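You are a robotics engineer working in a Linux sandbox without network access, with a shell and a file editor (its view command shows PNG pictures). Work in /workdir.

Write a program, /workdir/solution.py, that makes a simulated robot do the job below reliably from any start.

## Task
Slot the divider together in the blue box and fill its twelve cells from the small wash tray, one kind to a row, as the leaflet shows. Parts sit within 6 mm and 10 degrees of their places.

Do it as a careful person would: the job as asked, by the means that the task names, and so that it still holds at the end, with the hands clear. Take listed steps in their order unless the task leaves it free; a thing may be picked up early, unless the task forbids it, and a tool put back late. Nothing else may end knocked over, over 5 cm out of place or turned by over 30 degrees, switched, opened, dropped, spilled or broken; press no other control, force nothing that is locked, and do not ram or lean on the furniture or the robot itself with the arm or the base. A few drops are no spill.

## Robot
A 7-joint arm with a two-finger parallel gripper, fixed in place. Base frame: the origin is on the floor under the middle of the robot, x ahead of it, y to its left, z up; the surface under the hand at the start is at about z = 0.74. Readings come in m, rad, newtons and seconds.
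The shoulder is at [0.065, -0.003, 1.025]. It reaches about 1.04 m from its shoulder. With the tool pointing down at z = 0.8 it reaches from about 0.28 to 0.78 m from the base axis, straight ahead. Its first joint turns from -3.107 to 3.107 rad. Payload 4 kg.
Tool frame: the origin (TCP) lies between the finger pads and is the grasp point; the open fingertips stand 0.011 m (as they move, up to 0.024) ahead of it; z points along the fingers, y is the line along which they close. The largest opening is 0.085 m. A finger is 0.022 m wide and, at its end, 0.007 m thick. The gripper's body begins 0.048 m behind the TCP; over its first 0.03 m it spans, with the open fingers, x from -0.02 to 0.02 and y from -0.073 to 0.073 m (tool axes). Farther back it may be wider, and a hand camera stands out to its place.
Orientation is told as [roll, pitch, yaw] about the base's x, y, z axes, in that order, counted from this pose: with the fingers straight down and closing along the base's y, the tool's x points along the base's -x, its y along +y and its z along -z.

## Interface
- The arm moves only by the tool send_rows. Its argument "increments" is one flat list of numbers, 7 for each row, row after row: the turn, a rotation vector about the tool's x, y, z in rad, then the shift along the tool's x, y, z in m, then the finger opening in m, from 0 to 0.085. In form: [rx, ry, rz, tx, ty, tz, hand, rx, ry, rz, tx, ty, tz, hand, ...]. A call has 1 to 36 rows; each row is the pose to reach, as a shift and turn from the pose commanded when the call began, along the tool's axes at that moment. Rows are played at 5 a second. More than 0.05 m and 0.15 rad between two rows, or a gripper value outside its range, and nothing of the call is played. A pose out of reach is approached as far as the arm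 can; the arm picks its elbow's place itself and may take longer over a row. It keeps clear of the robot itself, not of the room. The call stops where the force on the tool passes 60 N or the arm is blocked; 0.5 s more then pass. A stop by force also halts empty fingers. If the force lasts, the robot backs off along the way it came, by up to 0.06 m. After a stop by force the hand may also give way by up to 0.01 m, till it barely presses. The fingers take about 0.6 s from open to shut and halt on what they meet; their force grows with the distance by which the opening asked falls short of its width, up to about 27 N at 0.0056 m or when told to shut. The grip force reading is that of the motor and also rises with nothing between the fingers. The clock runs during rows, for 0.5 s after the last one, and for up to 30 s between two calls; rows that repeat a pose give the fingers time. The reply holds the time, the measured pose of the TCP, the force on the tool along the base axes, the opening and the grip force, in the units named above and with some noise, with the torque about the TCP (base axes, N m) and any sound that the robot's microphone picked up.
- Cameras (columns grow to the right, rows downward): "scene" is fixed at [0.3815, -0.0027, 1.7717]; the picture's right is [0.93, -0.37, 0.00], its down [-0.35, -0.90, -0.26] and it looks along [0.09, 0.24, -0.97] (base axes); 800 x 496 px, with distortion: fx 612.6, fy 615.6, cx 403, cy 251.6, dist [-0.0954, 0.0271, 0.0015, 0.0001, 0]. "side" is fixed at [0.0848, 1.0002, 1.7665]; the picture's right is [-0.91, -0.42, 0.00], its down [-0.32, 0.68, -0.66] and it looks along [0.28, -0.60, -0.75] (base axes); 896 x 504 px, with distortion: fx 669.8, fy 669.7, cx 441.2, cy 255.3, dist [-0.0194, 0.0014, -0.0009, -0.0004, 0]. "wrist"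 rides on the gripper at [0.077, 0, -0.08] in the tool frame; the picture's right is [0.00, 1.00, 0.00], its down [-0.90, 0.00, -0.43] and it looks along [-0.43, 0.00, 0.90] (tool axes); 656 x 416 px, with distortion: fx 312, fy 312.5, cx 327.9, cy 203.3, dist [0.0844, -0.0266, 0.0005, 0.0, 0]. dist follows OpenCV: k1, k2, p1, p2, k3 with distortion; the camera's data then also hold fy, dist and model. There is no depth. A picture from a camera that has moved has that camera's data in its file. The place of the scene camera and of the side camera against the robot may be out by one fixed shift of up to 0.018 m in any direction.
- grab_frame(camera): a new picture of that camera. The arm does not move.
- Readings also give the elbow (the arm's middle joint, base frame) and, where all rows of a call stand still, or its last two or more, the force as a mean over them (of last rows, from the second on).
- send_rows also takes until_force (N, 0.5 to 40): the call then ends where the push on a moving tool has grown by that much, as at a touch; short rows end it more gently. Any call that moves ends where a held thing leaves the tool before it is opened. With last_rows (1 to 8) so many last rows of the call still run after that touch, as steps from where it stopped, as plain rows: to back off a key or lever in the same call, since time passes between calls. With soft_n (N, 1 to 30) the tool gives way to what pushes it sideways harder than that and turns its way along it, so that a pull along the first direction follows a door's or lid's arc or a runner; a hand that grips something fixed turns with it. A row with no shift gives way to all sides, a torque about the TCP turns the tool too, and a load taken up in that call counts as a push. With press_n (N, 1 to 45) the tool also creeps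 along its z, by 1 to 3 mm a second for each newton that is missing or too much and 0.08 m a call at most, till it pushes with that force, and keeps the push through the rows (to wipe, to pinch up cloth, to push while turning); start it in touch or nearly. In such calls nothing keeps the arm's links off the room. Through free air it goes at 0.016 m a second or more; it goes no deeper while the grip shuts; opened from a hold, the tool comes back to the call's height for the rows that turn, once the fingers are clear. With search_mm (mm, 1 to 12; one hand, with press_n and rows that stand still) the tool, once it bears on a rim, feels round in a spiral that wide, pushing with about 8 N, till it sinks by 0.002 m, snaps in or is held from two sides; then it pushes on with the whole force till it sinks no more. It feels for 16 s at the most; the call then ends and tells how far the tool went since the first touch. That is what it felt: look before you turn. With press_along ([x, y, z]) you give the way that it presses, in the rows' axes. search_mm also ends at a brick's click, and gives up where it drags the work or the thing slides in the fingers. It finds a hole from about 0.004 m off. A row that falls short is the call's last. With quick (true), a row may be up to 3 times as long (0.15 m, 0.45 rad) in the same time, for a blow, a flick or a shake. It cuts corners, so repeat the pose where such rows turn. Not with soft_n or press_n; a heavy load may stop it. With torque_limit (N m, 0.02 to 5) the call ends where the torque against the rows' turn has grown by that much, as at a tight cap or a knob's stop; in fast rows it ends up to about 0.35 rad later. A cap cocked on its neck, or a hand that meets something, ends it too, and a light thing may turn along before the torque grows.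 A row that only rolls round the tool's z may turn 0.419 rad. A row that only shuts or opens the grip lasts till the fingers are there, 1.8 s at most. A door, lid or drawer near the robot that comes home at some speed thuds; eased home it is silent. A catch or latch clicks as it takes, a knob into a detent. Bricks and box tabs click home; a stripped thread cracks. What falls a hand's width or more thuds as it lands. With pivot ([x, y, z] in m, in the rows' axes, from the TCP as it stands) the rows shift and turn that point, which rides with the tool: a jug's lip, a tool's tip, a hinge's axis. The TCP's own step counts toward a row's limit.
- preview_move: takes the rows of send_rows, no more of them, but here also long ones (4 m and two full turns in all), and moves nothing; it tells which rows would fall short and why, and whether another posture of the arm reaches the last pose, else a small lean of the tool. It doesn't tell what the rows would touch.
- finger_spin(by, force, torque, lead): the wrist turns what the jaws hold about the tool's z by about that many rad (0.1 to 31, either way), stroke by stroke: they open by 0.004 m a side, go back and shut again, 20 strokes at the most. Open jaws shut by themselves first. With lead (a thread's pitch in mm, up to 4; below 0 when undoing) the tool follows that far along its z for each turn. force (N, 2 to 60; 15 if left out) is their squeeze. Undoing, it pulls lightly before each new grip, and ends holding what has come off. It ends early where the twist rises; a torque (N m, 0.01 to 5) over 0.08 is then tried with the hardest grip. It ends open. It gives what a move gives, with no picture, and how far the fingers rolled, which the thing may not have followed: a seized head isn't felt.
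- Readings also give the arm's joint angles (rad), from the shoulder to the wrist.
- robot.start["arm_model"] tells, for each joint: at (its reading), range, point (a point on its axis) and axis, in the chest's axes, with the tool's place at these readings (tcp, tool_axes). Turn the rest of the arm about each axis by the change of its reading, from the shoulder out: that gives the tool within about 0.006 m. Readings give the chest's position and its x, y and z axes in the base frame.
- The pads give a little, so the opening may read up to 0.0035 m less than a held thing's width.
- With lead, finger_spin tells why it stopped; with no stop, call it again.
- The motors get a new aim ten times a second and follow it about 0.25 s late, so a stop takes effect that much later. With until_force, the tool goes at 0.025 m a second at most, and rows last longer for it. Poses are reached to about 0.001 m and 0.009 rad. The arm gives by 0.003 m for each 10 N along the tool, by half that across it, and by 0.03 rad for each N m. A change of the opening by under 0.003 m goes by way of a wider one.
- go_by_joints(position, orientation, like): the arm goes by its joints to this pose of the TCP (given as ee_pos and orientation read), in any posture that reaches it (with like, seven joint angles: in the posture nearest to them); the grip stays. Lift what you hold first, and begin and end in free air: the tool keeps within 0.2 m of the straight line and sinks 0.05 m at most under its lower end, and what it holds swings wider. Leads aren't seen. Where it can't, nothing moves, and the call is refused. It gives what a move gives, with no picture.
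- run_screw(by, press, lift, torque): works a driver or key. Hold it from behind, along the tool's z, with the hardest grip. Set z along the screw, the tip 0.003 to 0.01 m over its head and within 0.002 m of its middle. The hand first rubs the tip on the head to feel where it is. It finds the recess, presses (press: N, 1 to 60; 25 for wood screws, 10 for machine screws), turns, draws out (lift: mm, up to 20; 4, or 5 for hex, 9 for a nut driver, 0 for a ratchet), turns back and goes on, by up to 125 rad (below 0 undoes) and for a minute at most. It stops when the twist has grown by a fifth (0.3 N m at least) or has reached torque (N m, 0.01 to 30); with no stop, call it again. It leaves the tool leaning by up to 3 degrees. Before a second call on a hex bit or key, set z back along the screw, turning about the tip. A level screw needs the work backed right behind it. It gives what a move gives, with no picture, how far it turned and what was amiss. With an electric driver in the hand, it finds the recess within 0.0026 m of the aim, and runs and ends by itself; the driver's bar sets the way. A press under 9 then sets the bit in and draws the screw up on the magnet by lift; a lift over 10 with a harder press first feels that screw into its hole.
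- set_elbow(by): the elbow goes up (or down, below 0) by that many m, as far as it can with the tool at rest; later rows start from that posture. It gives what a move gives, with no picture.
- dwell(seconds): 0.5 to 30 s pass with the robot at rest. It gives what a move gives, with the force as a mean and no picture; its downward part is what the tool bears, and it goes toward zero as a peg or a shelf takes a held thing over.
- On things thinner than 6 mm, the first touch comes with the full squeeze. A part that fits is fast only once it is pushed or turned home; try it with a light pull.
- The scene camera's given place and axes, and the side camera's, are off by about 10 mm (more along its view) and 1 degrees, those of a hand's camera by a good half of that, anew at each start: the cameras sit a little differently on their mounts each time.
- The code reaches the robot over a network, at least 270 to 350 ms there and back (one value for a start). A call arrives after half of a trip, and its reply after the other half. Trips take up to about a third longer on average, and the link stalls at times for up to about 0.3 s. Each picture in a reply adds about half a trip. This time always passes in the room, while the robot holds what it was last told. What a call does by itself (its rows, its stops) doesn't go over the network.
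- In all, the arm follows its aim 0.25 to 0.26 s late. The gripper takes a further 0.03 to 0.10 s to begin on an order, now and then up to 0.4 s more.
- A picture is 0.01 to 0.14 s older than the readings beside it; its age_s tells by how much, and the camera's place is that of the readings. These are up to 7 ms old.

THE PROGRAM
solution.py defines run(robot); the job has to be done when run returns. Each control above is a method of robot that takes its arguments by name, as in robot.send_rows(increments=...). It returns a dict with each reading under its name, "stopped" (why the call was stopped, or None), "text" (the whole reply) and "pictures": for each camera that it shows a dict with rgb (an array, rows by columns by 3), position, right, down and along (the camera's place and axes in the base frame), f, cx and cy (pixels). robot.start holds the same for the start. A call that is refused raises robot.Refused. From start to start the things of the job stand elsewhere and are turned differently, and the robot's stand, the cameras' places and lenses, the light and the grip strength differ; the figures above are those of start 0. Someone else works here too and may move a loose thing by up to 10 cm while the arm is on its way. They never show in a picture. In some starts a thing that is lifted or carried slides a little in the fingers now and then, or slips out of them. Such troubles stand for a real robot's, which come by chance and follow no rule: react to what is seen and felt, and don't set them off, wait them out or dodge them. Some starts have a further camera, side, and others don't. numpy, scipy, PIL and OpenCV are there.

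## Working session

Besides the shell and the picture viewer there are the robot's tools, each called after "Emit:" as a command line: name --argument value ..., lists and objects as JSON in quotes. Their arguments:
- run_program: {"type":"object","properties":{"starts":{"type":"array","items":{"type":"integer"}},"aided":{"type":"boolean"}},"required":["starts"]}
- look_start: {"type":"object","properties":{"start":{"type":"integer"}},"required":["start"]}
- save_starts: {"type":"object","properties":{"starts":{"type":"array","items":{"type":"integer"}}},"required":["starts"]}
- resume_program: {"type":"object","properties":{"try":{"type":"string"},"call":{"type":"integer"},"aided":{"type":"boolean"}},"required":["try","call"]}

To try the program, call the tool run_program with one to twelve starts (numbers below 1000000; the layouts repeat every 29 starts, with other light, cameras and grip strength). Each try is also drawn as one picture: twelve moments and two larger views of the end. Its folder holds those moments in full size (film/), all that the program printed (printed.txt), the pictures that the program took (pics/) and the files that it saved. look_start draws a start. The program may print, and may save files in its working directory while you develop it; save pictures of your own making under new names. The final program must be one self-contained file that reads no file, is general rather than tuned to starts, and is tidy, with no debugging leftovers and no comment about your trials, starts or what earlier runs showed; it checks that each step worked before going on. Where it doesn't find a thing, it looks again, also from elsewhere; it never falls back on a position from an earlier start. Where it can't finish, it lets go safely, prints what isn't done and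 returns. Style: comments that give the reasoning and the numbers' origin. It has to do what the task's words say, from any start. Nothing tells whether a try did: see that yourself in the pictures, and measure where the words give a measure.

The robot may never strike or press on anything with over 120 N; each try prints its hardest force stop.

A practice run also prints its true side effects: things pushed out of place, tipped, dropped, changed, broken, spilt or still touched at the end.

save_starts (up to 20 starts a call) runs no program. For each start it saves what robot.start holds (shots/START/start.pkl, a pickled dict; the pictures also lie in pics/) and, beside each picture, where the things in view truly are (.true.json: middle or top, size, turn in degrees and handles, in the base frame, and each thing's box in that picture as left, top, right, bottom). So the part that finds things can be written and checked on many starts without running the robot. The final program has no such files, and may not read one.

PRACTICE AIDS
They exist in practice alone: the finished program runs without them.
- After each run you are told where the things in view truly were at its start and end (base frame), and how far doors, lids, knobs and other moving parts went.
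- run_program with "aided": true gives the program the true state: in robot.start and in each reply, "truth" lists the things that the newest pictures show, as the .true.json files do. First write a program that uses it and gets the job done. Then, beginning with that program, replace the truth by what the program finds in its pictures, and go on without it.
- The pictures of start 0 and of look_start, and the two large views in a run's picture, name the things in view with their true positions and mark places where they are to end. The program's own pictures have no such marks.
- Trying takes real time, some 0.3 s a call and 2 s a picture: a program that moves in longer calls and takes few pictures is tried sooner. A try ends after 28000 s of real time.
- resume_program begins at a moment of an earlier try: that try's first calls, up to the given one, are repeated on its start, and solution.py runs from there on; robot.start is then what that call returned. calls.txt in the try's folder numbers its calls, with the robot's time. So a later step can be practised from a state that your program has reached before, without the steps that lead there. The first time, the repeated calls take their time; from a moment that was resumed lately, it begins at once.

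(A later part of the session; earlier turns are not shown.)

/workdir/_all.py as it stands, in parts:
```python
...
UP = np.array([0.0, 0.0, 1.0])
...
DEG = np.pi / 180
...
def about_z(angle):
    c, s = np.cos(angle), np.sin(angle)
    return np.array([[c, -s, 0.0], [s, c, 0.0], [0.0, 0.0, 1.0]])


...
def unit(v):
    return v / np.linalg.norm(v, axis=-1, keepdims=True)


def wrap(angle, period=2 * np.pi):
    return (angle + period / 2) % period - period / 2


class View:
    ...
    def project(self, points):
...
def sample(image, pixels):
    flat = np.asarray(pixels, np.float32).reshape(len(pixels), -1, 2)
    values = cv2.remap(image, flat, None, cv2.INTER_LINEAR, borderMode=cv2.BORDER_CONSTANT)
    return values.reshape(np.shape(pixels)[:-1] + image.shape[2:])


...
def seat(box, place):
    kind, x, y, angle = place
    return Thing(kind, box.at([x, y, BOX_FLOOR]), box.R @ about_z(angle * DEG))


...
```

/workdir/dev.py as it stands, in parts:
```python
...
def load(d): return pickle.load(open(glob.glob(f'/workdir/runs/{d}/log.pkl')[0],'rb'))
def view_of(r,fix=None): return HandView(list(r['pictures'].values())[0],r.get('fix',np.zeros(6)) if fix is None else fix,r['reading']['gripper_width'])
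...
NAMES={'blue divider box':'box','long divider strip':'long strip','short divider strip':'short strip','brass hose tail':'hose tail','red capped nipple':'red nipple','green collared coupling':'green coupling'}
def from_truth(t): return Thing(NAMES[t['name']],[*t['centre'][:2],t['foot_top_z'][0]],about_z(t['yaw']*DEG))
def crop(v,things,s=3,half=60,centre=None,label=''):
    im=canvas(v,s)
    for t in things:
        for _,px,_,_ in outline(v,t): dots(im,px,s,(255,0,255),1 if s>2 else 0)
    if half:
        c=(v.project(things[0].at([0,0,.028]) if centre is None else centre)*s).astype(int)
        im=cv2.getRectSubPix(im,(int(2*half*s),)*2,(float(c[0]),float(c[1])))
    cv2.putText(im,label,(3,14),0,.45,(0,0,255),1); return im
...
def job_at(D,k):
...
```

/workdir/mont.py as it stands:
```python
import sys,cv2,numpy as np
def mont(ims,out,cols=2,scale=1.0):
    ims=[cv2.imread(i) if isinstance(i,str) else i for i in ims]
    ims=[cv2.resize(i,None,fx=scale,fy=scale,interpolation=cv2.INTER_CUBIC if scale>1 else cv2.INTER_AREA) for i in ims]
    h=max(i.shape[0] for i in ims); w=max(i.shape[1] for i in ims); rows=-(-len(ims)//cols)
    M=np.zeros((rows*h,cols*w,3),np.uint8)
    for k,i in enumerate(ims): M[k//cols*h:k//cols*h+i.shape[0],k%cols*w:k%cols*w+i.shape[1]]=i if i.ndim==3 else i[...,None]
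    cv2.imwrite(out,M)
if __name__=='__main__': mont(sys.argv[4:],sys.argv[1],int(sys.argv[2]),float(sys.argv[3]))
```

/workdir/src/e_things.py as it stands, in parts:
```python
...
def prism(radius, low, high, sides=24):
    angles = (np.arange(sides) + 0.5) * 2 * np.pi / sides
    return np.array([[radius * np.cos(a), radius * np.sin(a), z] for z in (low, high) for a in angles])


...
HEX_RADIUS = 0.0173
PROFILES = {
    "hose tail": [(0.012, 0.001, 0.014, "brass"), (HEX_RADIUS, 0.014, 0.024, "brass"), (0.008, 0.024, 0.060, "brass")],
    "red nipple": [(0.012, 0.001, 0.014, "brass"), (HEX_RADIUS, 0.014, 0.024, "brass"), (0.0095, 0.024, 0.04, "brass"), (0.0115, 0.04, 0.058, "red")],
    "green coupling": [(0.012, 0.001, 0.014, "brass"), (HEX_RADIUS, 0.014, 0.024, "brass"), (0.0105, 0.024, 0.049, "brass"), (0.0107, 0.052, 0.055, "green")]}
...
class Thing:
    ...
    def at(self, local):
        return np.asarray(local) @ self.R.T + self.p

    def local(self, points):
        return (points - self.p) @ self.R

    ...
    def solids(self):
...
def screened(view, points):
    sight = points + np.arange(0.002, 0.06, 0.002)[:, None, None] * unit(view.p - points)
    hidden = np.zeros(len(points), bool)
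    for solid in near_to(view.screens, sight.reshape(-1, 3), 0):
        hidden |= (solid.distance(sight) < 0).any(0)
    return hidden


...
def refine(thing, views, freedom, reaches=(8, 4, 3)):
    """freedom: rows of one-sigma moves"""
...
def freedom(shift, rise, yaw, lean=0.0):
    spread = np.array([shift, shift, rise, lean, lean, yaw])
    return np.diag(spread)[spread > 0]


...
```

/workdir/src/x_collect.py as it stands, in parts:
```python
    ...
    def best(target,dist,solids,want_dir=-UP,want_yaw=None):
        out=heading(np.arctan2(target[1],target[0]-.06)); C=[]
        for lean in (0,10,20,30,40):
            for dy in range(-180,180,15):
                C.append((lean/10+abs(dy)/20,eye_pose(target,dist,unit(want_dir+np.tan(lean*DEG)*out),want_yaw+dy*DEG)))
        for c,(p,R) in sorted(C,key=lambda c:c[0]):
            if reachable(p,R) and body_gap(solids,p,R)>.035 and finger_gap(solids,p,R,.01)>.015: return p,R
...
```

```bash
cd /workdir && grep -v -e play -e '   pic' runs/012_start17/out.txt | cut -c1-170 | sed -n 1,10p; grep -e above runs/012_start17/out.txt | head -8;  echo; grep -B7 -A1 "TROUBLE" runs/012_start1/out.txt | cut -c1-190 | sed -n '1,9p;30,50p'
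```

```text
box [539.42 424.78 740.  ] -45.016 fix [  5.12   2.88   6.49 -12.93   2.27   5.06] [0.99 1.   0.99 1.   0.97 0.95 0.93 0.87]
SURVEY done 0 parts {'red nipple': 4, 'green coupling': 4, 'hose tail': 4, 'long strip': 2, 'short strip': 3} []
== long strip [0.36 0.53 0.75] 0
   plan pitch -10 0.023 via None
   above [-4.44  0.36  0.  ] -0.06 0.953 0.958 T[ 2.9 -4.1  0. ] -0.1 tilt 0
   hold [ 0.47 -0.   -0.11] [-0.    0.06  0.  ] 0.954 0.954 T[-2.9  3.8  0.8] 0.1 tilt 0 T[-2.6  3.4  0.8] 0.1 tilt 0
   box [ 0.28 -0.28  0.  ] -0.028 0.977 T[ 0.4 -0.6  0. ] -0.0 tilt 0
   lean [ 1.47 -1.2  36.23] [-0.03 -0.03  0.06] [ 0.01 -0.01 -0.01]
   lean [ 1.26 -1.7  31.83] [-0.22  0.37  1.28] [ 0.   -0.11 -0.01]
   lean [ 0.62 -0.64 19.93] [-0.55 -1.78  3.92] [-0.05 -0.04 -0.03]
   pic 13 above
   above [-4.44  0.36  0.  ] -0.06 0.953 0.958 T[ 2.9 -4.1  0. ] -0.1 tilt 0
   pic 35 above
   above [-1.27  0.19  0.  ] 0.072 0.807 0.341 T?
   pic 38 above
   above [-6.26  0.38  0.  ] -0.012 0.966 1.0 T[ 3.2 -5.4  0. ] -0.4 tilt 0
   pic 60 above
   above [-9.    0.29  0.  ] 0.013 0.935 0.957 T[ 4.1 -8.6  0. ] -0.2 tilt 0

   box [ 0.  -0.8  0. ] -0.175 0.0 T[ 0.4 -0.3  0. ] -0.6 tilt 0
   play 8  t 341.5 err [0.21 2.29 0.53] [ 0.55 -3.1  -0.65] z 1.055 F [-0.8  0.  -1.5] w 0.016 
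   pic 39 refind
   play 7  t 345.9 err [0.17 2.51 0.83] [ 2.75 -0.35 -6.37] z 1.056 F [ 0.5  0.5 -1.6] w 0.016 
   pic 40 refind
   play 12  t 351.9 err [1.34 1.94 0.13] [ 5.13  5.87 -3.9 ] z 1.055 F [-0.3 -0.3 -1.9] w 0.016 
   pic 41 refind
TROUBLE the box is not where it was
   play 4  t 354.0 err [1.04 2.04 0.33] [ 4.97  4.08 -4.76] z 1.055 F [ 0.  -0.2 -1. ] w 0.016 
--
   above [0.21 0.01 0.  ] 1.688 1.0 0.82 T[-0.4 -0.1  0. ] 0.2 tilt 0
   play 4  t 855.2 err [-0.79 -0.49  0.57] [ 3.08  1.33 -5.38] z 0.849 F [ 0.  -0.6  0. ] w 0.044 
   play 5 {'until_force': 4.0} t 857.7 err [-0.59 -0.49  0.47] [ 3.89 -0.5  -5.38] z 0.809 F [-0.3  0.6 -1.1] w 0.044 
   play 1 {'until_force': 4.0} t 858.8 err [-0.09  0.41  0.77] [ 3.89 -0.5  -5.38] z 0.81 F [ 0.   0.3 -0.3] w 0.044 
   play 1 {'until_force': 4.0} t 859.8 err [-0.59 -0.49 -0.83] [ 3.89 -0.5  -5.38] z 0.808 F [ 0.7 -0.9  0.4] w 0.044 
   play 4  t 861.8 err [ 0.01 -0.29 -0.93] [1.55 0.65 0.53] z 0.808 F [-0.3 -0.2 -0.6] w 0.0 
   play 4  t 863.9 err [ 0.01 -0.29 -0.83] [ 1.55  0.65 -1.47] z 0.808 F [ 0.2  0.6 -0.1] w 0.043 
TROUBLE the fingers missed a red nipple
   play 4  t 865.5 err [ 0.01 -0.29 -0.83] [ 1.55  0.65 -1.47] z 0.808 F [ 0.3  0.  -0.3] w 0.043 
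--
   above [-0.89 -0.1   0.  ] 10.116 1.0 0.629 T[-0.9 -0.1 -0.5] -0.1 tilt 0
   play 3  t 1005.0 err [ 0.4   1.55 -0.87] [-3.95  5.45  2.81] z 0.854 F [ 0.  -0.6 -0.3] w 0.042 
   play 5 {'until_force': 4.0} t 1007.5 err [ 0.3   1.05 -0.47] [-3.95  5.45  2.81] z 0.814 F [-0.1  0.  -0.2] w 0.042 
   play 1 {'until_force': 4.0} t 1008.5 err [ 0.2  -0.15 -0.37] [-3.95  5.45  2.81] z 0.814 F [ 0.1 -0.2  0.2] w 0.042 
   play 4  t 1010.5 err [ 0.3  -0.15  0.03] [-3.62  4.5   2.81] z 0.815 F [ 0.1 -0.9  0. ] w 0.02 
   play 3 {'until_force': 12} t 1012.3 err [ 1.3  -0.05  0.23] [-3.62  4.5   2.81] z 0.84 F [ 0.4  1.  -1. ] w 0.02 
   play 4  t 1014.0 err [ 1.   -0.35 -0.  ] [-3.62  4.5   2.81] z 0.889 F [-0.7  0.   0.1] w 0.0 
TROUBLE a green coupling slipped from the fingers
   play 4  t 1015.0 err [ 0.8  -0.25 -0.5 ] [-3.95  5.45  2.81] z 0.889 F [ 0.2  0.3 -0.7] w 0.0 stopped in row 1: the held thing left the tool; th
--
```

```bash
cd /workdir && grep -B9 "TROUBLE the fingers" runs/012_start1/out.txt | head -3; grep -B4 "pic 39" runs/012_start1/out.txt | cut -c1-150; cat > t16.py <<'E'
from dev import *
ims=[]
D=load('012_start17'); j=job_at(D,13); v=view_of(D['log'][13]); ims.append(crop(v,[p for p in j.parts if 'long' in p.kind],1,0,label='17/13'))
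D=load('012_start1')
for k in (38,39,40):
    j=job_at(D,k); v=view_of(D['log'][k]); ims.append(crop(v,[j.box],1,0,label=f'1/{k}'))
mont(ims,'v/a.png',2)
E
python t16.py
```

```text
   play 11  t 853.0 err [-0.8  -1.51 -0.33] [2.72 0.   0.53] z 0.889 F [-0.3  0.8 -0.3] w 0.044 
   pic 118 above
   above [0.21 0.01 0.  ] 1.688 1.0 0.82 T[-0.4 -0.1  0. ] 0.2 tilt 0
   pic 38 hover
   hold [-0.28  0.16 -0.23] [-1.93 -0.    2.22] 0.966 0.966 T[0.2 0.3 1. ] 5.2 tilt 1 T[ 0.3 -0.1  1. ] 2.2 tilt 1
   box [ 0.  -0.8  0. ] -0.175 0.0 T[ 0.4 -0.3  0. ] -0.6 tilt 0
   play 8  t 341.5 err [0.21 2.29 0.53] [ 0.55 -3.1  -0.65] z 1.055 F [-0.8  0.  -1.5] w 0.016 
   pic 39 refind
```

View /workdir/v/a.png

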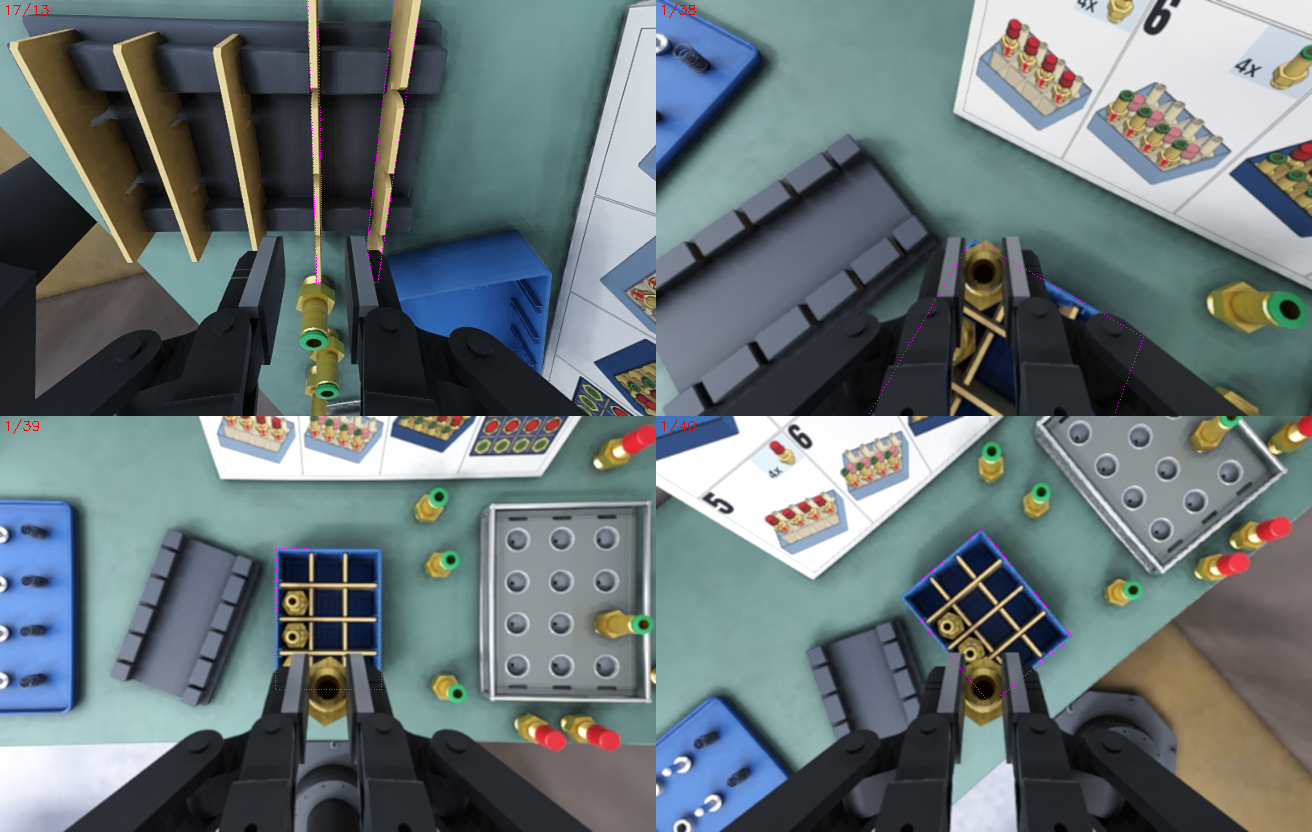

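```bash
cd /workdir && grep -B12 -e "T\[0.7 0.5 3.2" -e "T\[-0.4 -0.6  2.6" runs/012_start1/out.txt | grep -v pic | cut -c1-170; echo;  grep -A12 "T\[-2.8 -0.9 -4.8" runs/012_start5/out.txt | cut -c1-170 | head -8; grep -B3 -m1 TROUBLE runs/012_start46/out.txt; grep "seated? ('short" runs/012_start46/out.txt | head -7
```

```text
   play 14  t 594.9 err [ 0.98 -0.66  0.9 ] [ 6.4  -1.55 -1.79] z 0.89 F [ 0.8  0.1 -1.2] w 0.016 
   hold [-0.15  0.35 -0.05] [ 0.7  -0.   -0.81] 0.929 0.929 T[-0.2  0.4  0.4] -0.5 tilt 1 T[0.2 0.3 0.4] 0.6 tilt 1
   box [-0.69 -0.09  0.  ] -0.015 0.15 T[-0.7 -0.2  0. ] -0.4 tilt 0
   play 10  t 601.7 err [-0.8  -0.26  1.03] [ 5.85 -2.05 -5.49] z 1.056 F [-1.   0.9 -1.4] w 0.016 
   play 7  t 605.9 err [-0.04 -1.03  0.93] [ 1.85 -0.42  1.2 ] z 1.056 F [-0.3  0.1 -0.9] w 0.016 
   play 12  t 611.4 err [ 0.13 -0.1   0.53] [ 5.88  3.09 -2.19] z 1.055 F [ 0.1 -0.3 -1.7] w 0.016 
   play 6  t 613.9 err [-0.46  0.46  1.24] [ 3.26 -3.1  -2.47] z 0.89 F [ 0.8  0.  -0.2] w 0.016 
   hold [-0.09  0.09  0.12] [-0.18 -0.01  0.2 ] 0.852 0.852 T[0.7 0.5 3.2] 1.4 tilt 0 T[0.7 0.5 3. ] 1.1 tilt 0
--
   play 10  t 785.1 err [-0.47  0.85 -0.85] [-2.24  1.73  1.42] z 0.887 F [ 0.  -0.4  0.6] w 0.043 
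   above [ 0.13 -0.11  0.  ] -0.744 0.864 0.844 T[-0.  -0.1  0. ] 1.5 tilt 0
   play 4  t 787.3 err [-0.58  0.68 -0.95] [-1.    8.94 -3.59] z 0.846 F [-0.7  0.3  0.2] w 0.043 
   play 5 {'until_force': 4.0} t 789.8 err [-0.58  0.38 -0.65] [-1.    8.94 -3.59] z 0.806 F [-1.1  0.1  0.9] w 0.043 
   play 1 {'until_force': 4.0} t 790.8 err [-0.28  0.38  1.05] [-0.78  6.96 -3.59] z 0.808 F [ 0.7 -0.6 -0.3] w 0.043 
   play 1 {'until_force': 4.0} t 791.9 err [ 0.42 -1.02 -0.45] [-1.    8.94 -3.59] z 0.806 F [ 0.3 -0.6  0.5] w 0.043 
   play 4  t 794.0 err [ 0.42 -0.92 -0.15] [-0.78  6.96 -3.59] z 0.806 F [ 0.6  0.3 -0.3] w 0.022 
   play 3 {'until_force': 12} t 795.8 err [ 0.52 -0.82 -0.55] [-0.78  6.96 -3.59] z 0.831 F [ 0.3 -0.1 -1.7] w 0.022 
   play 4  t 797.5 err [ 0.12 -0.52  0.2 ] [-0.78  6.96 -3.59] z 0.888 F [-0.1 -0.1 -1.5] w 0.022 
   play 10  t 800.4 err [ 0.4  -0.99 -0.4 ] [-4.53  6.13  0.85] z 0.887 F [-0.8 -0.1  0. ] w 0.022 
   hold [ 1.7  -0.28  0.6 ] [ 0.   -0.38 -0.16] 0.641 0.641 T[-0.4 -0.6  2.6] 0.6 tilt 0 T[0.3 1.  2. ] 0.7 tilt 0

   hold [-3.95  0.01  4.38] [ 0.55 -1.71 -2.59] 0.477 0.732 T[-0.2  0.1  0.3] -3.4 tilt 1 T[-2.8 -0.9 -4.8] -0.7 tilt 1
   box [ 0.04 -0.36  0.  ] -0.273 0.65 T[-0.7  0.8  0. ] -0.6 tilt 0
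   play 6  t 337.7 err [ 0.48  2.49 -0.37] [-1.81 -0.58 -3.82] z 1.054 F [-0.2  0.6 -1.1] w 0.016 
   pic 36 refind
   play 6  t 340.3 err [ 0.94  1.32 -2.68] [-3.19 -4.96 -2.82] z 0.892 F [-0.1 -0.4 -1.7] w 0.016 
   pic 37 hover
   hold [-0.05 -0.11 -0.02] [ 0.07 -0.01 -0.28] 0.659 0.659 T[-2.7 -0.7 -3.5] -0.4 tilt 2 T[-2.8 -0.6 -3.5] -0.1 tilt 2
   box [ 0.08 -0.54  0.  ] -0.807 0.35 T[-0.3  1.   0. ] -1.0 tilt 0
   pic 64 done
   box [-1.46  0.32  0.  ] -0.154 0.869 T[-2.6  3.6  0. ] -0.2 tilt 0
   seated? ('green coupling', 0.063, -0.042, 0) [-3.53  0.19  0.  ] -9.008 0.812 T[-2.2  2.1 -0.5] -9.3 tilt 0
TROUBLE a green coupling does not sit as it should
   seated? ('short strip', 0, 0, 90) [-0.29  0.22  0.  ] 0.086 0.769 T[0.4 0.5 0. ] 0.5 tilt 0
   seated? ('short strip', -0.042, 0, 90) [-0.27  0.14  0.  ] 0.004 0.933 T[-0.6 -0.   0. ] 0.5 tilt 0
   seated? ('short strip', 0.042, 0, 90) [-0.44  0.18  0.  ] -0.181 0.964 T[-0.3 -0.6  0. ] 0.4 tilt 0
   seated? ('short strip', -0.042, 0, 90) [ 0.22 -0.1   0.  ] -0.217 0.525 T[-0.1  0.5  0. ] -0.2 tilt 0
   seated? ('short strip', 0, 0, 90) [0.44 0.55 0.  ] 0.006 0.323 T[-0.3  0.9  0. ] -0.0 tilt 0
   seated? ('short strip', 0.042, 0, 90) [0.6  0.81 0.  ] 0.031 0.533 T[-0.1  1.   0. ] -0.0 tilt 0
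   seated? ('short strip', -0.042, 0, 90) [-0.61  0.4   0.  ] -0.332 0.544 T[-0.8  0.   0. ] -0.4 tilt 0
```

```bash
cd /workdir && grep -B26 -m1 TROUBLE runs/012_start46/out.txt | grep -v pic | cut -c1-160; cat > t16.py <<'E'
from dev import *
ims=[]
D=load('012_start17'); j=job_at(D,35); S=[p for p in j.parts if 'strip' in p.kind]
for p in S: print(p.kind,p.p*1e3)
for k in (23,24,25,26):
    v=view_of(D['log'][k]); ims.append(crop(v,S,2,110,centre=np.array([.32,.51,.77]),label=f'{k}'))
mont(ims,'v/a.png',4)
E
python t16.py
```

```text
   above [ 0.32 -1.26  0.  ] -5.622 0.774 0.759 T[ 0.1 -0.2 -0.5] -5.5 tilt 0
   play 4  t 613.1 err [0.49 1.63 1.57] [-0.09 -0.08  5.13] z 0.851 F [0.  0.4 0.7] w 0.042 
   play 5 {'until_force': 4.0} t 615.5 err [2.29 1.73 1.57] [-0.09 -0.08  5.13] z 0.811 F [-0.1 -0.9 -0.1] w 0.042 
   play 1 {'until_force': 4.0} t 616.6 err [ 0.19  0.43 -0.83] [ 1.05 -1.5   5.95] z 0.808 F [ 0.3 -0.1 -1.4] w 0.042 
   play 1 {'until_force': 4.0} t 617.6 err [-1.01  0.43  0.87] [-0.09 -0.08  7.13] z 0.81 F [ 0.  -0.3  0.2] w 0.042 
   play 4  t 619.6 err [-0.41 -0.47  0.87] [ 1.82 -0.89 -1.06] z 0.81 F [0.2 0.5 0.2] w 0.021 
   play 3 {'until_force': 12} t 621.5 err [-1.01  0.03  1.57] [ 1.82 -0.89 -1.06] z 0.836 F [-0.5  0.2 -2.2] w 0.021 
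   play 4  t 623.1 err [-0.91  0.53  2.8 ] [ 1.04 -1.51  0.95] z 0.894 F [ 0.   0.4 -1.8] w 0.021 
   play 25  t 629.0 err [-2.16  0.2   1.3 ] [-4.59  1.82 -0.79] z 0.892 F [ 0.9 -0.1 -0.8] w 0.021 
   hold [ 2.21 -0.21 -3.47] [-2.1   0.23 -4.71] 0.495 0.739 T[-0.7  0.9 -0.6] -4.8 tilt 1 T[ 1.9 -1.3  1.7] 0.3 tilt 1
   box [-2.11 -0.08  0.  ] -0.158 0.877 T[-1.8  2.3  0. ] -0.1 tilt 0
   play 4  t 631.8 err [-2.16 -0.1   0.9 ] [-4.59  1.82  1.21] z 0.892 F [ 0.   0.7 -1.3] w 0.021 
   play 5 {'until_force': 4.0} t 634.5 err [-2.25 -0.65  0.78] [-4.01 -1.29  3.66] z 0.844 F [-0.3 -0.6 -1.3] w 0.021 
   play 1 {'until_force': 4.0} t 635.5 err [ 0.55 -0.15 -1.02] [-4.01 -1.29  3.66] z 0.842 F [-0.3  0.4 -0.5] w 0.021 
   play 1 {'until_force': 4.0} t 636.6 err [ 0.25 -0.15  1.28] [-4.01 -1.29  3.66] z 0.844 F [ 0.6 -0.1 -0.9] w 0.021 
   play 4 {'until_force': 3} t 637.9 err [ 0.05 -0.35 34.88] [-2.81 -2.67  2.85] z 0.841 F [-0.4 -0.9 -0.5] w 0.021 stopped in row 2: the force on the tool chan
   play 4  t 639.6 err [-0.1  0.5  0. ] [-4.22 -1.23 -2.19] z 0.839 F [ 0.2 -1.4 -0.7] w 0.021 
   lean [ 0.01 -0.16 24.88] [-0.35  1.36  0.02] [0.07 0.02 0.  ]
   play 4 {'until_force': 3} t 641.7 err [0.45 0.15 9.98] [-4.33 -3.97  1.85] z 0.816 F [ 0.4 -0.5 -0.4] w 0.021 stopped in row 4: the force on the tool changed
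   play 4  t 643.5 err [-1.1  1.1  0. ] [0. 0. 0.] z 0.816 F [-1.3 -0.1 -0.3] w 0.029 
   play 3 {'until_force': 12} t 645.2 err [-0.2  0.1  0.6] [-0. -0. -0.] z 0.836 F [ 0.  -0.3 -1. ] w 0.029 
   play 4  t 646.8 err [-0.6  0.2 -0.1] [-0. -0. -0.] z 0.889 F [ 0.2 -0.2 -0.4] w 0.029 
   box [-1.46  0.32  0.  ] -0.154 0.869 T[-2.6  3.6  0. ] -0.2 tilt 0
   seated? ('green coupling', 0.063, -0.042, 0) [-3.53  0.19  0.  ] -9.008 0.812 T[-2.2  2.1 -0.5] -9.3 tilt 0
TROUBLE a green coupling does not sit as it should
long strip [392.21 543.48 752.  ]
short strip [290.21 491.42 752.  ]
long strip [357.73 527.34 752.  ]
long strip [246.8 492.8 752. ]
short strip [324.16 508.85 752.  ]
```

View /workdir/v/a.png

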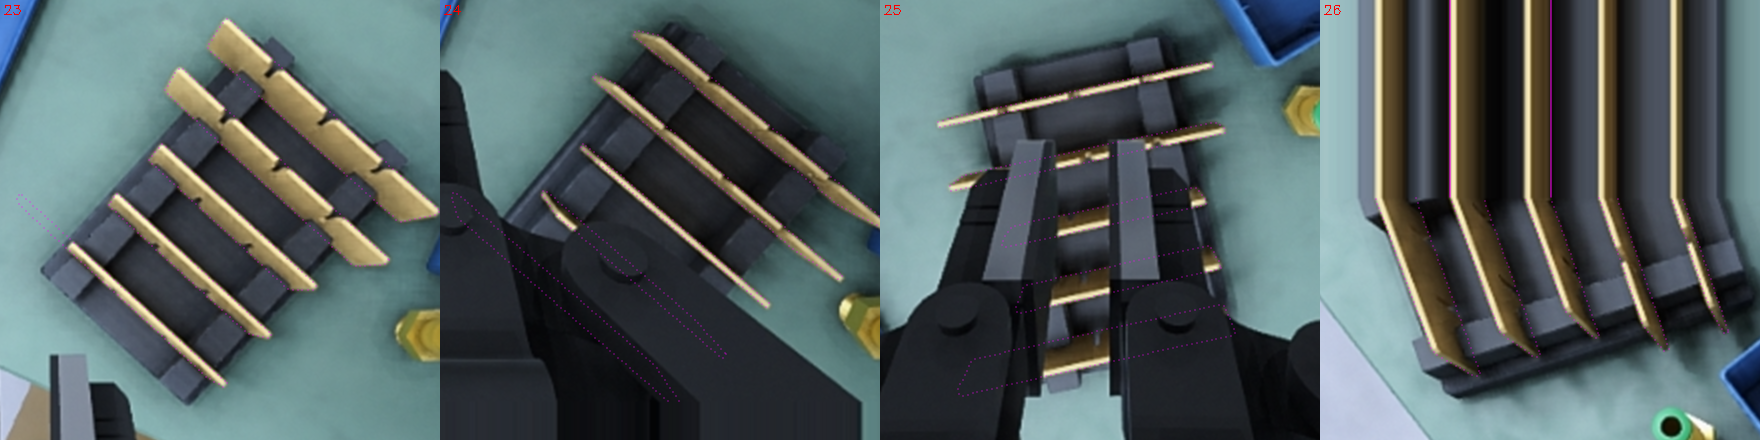

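```bash
cd /workdir && cat > t17.py <<'E'
from dev import *
C=[]
for d in ['010_start0','012_start1','012_start46','012_start5']:
    D=load(d)
    for k,r in enumerate(D['log']):
        if r['tag'] not in ('above','hover','done'): continue
        ee=np.array(r['reading']['ee_pos']); T=[t for t in r['reading']['truth'] if NAMES[t['name']] in PROFILES]
        if not T: continue
        v=view_of(r); tip=ee+v.tool[1][:,2]*.015
        t=min(T,key=lambda t:np.linalg.norm(t['centre'][:2]-tip[:2]))
        if np.linalg.norm(t['centre'][:2]-tip[:2])>.012 or t['tilt']>2: continue
        S=[]
        if r['tag']=='done':
            box=Thing(*r['box']); S=[box]+[seat(box,p) for p in r['done']]
        C.append((r['tag'],r,t,[(s.kind,s.p,s.R) for s in S]))
pickle.dump(C,open('cases.pkl','wb')); print(collections.Counter(c[0] for c in C))
E
python t17.py; cat > t18.py <<'E'
from dev import *
C=pickle.load(open('cases.pkl','rb')); rng=np.random.default_rng(0)
def hex_edges(view,part,levels):
    ring=prism(HEX_RADIUS,0,0,6)[:6]
    pts=np.linspace(ring,np.roll(ring,-1,0),12)[1:-1]
    pts=np.vstack([pts.reshape(-1,3)+z*UP for z in levels]); along=np.tile(np.roll(ring,-1,0)-ring,(10*len(levels),1))
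    return pts,along
def hex_turn(part,view,levels=(.024,),span=12,power=.5,sh=2):
    pts,along=hex_edges(view,part,levels)
    keep=view.screens; view.screens=keep+part.solids()[2:]; vis=~screened(view,part.at(pts)); view.screens=keep
    vis&=sample(view.clear,view.project(part.at(pts)))>.99
    out=np.cross(along,UP); vis&=(pts[:,2]>.02)|(np.sum(out*(part.local(view.p)-pts),1)>0)
    pts,along=pts[vis],along[vis]
    if len(pts)<8: return np.nan
    im=cv2.GaussianBlur(view.rgb.astype(np.float32),(0,0),.6); best=[]
    shifts=np.array(list(itertools.product(np.arange(-sh,sh+.1,.5),repeat=2)))[:,None]
    A=np.arange(-span,span+.1,1)*DEG
    for a in A:
        t=Thing(part.kind,part.p,part.R@about_z(a)); px=view.project(t.at(pts)); d=unit(view.project(t.at(pts+.05*along))-px); n=np.c_[d[:,1],-d[:,0]]
        g=np.linalg.norm(sample(im,px+shifts+.7*n)-sample(im,px+shifts-.7*n),axis=2)
        best.append((g**power).mean(1).max())
    return A[np.argmax(ndimage.gaussian_filter1d(best,1,mode='nearest'))]
R=collections.defaultdict(list)
for tag,r,t,S in C:
    v=view_of(r); v.screens=[s for x in S for s in Thing(*x).solids()]; true=from_truth(t); e=rng.uniform(-4,4)*DEG
    g=Thing(true.kind,true.p,true.R@about_z(e))
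    f=refine(g,[v],freedom(.002,0,.1),(5,3)); R[tag,'old'].append(wrap(f.yaw-true.yaw)/DEG)
    for name,kw in dict(top={},top1=dict(power=1),both=dict(levels=(.024,.014)),both1=dict(levels=(.024,.014),power=1),wide=dict(levels=(.024,.014),span=30,sh=3)).items():
        R[tag,name].append((hex_turn(g,v,**kw)+e)/DEG)
for k in sorted(R): a=np.array(R[k]); a=a[~np.isnan(a)]; print(k,len(a),'rms %.1f'%np.sqrt(np.mean(a**2)),np.sort(abs(a))[-5:])
E
python t18.py
```

```text
Counter({'hover': 53, 'above': 45, 'done': 39})
('above', 'both') 45 rms 0.8 [0.93 1.01 1.18 1.42 4.  ]
('above', 'both1') 45 rms 1.1 [1.01 1.02 1.18 1.42 6.  ]
('above', 'old') 45 rms 1.0 [1.05 1.32 1.49 2.13 5.67]
('above', 'top') 45 rms 0.7 [0.93 0.98 1.08 1.18 3.  ]
('above', 'top1') 45 rms 0.9 [0.93 1.02 1.08 1.18 5.  ]
('above', 'wide') 45 rms 0.8 [0.93 1.01 1.18 1.42 4.  ]
('done', 'both') 39 rms 1.2 [1.8  1.88 2.07 2.31 3.96]
('done', 'both1') 39 rms 1.2 [1.63 1.66 2.07 2.8  3.96]
('done', 'old') 39 rms 2.3 [2.97 3.32 5.62 6.35 8.34]
('done', 'top') 39 rms 1.2 [1.96 2.44 2.8  2.92 3.31]
('done', 'top1') 39 rms 1.0 [1.54 1.92 2.31 2.8  2.96]
('done', 'wide') 39 rms 1.2 [1.8  2.07 2.31 2.88 3.96]
('hover', 'both') 53 rms 0.9 [1.48 1.51 1.52 1.6  1.74]
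('hover', 'both1') 53 rms 0.9 [1.6  1.74 1.85 1.85 2.41]
('hover', 'old') 53 rms 2.4 [3.71 3.71 5.55 7.17 9.62]
('hover', 'top') 53 rms 2.1 [ 2.23  2.74  3.97  8.77 10.08]
('hover', 'top1') 53 rms 2.3 [ 2.99  3.74  4.89  8.77 10.08]
('hover', 'wide') 53 rms 0.9 [1.48 1.51 1.52 1.6  1.64]
```

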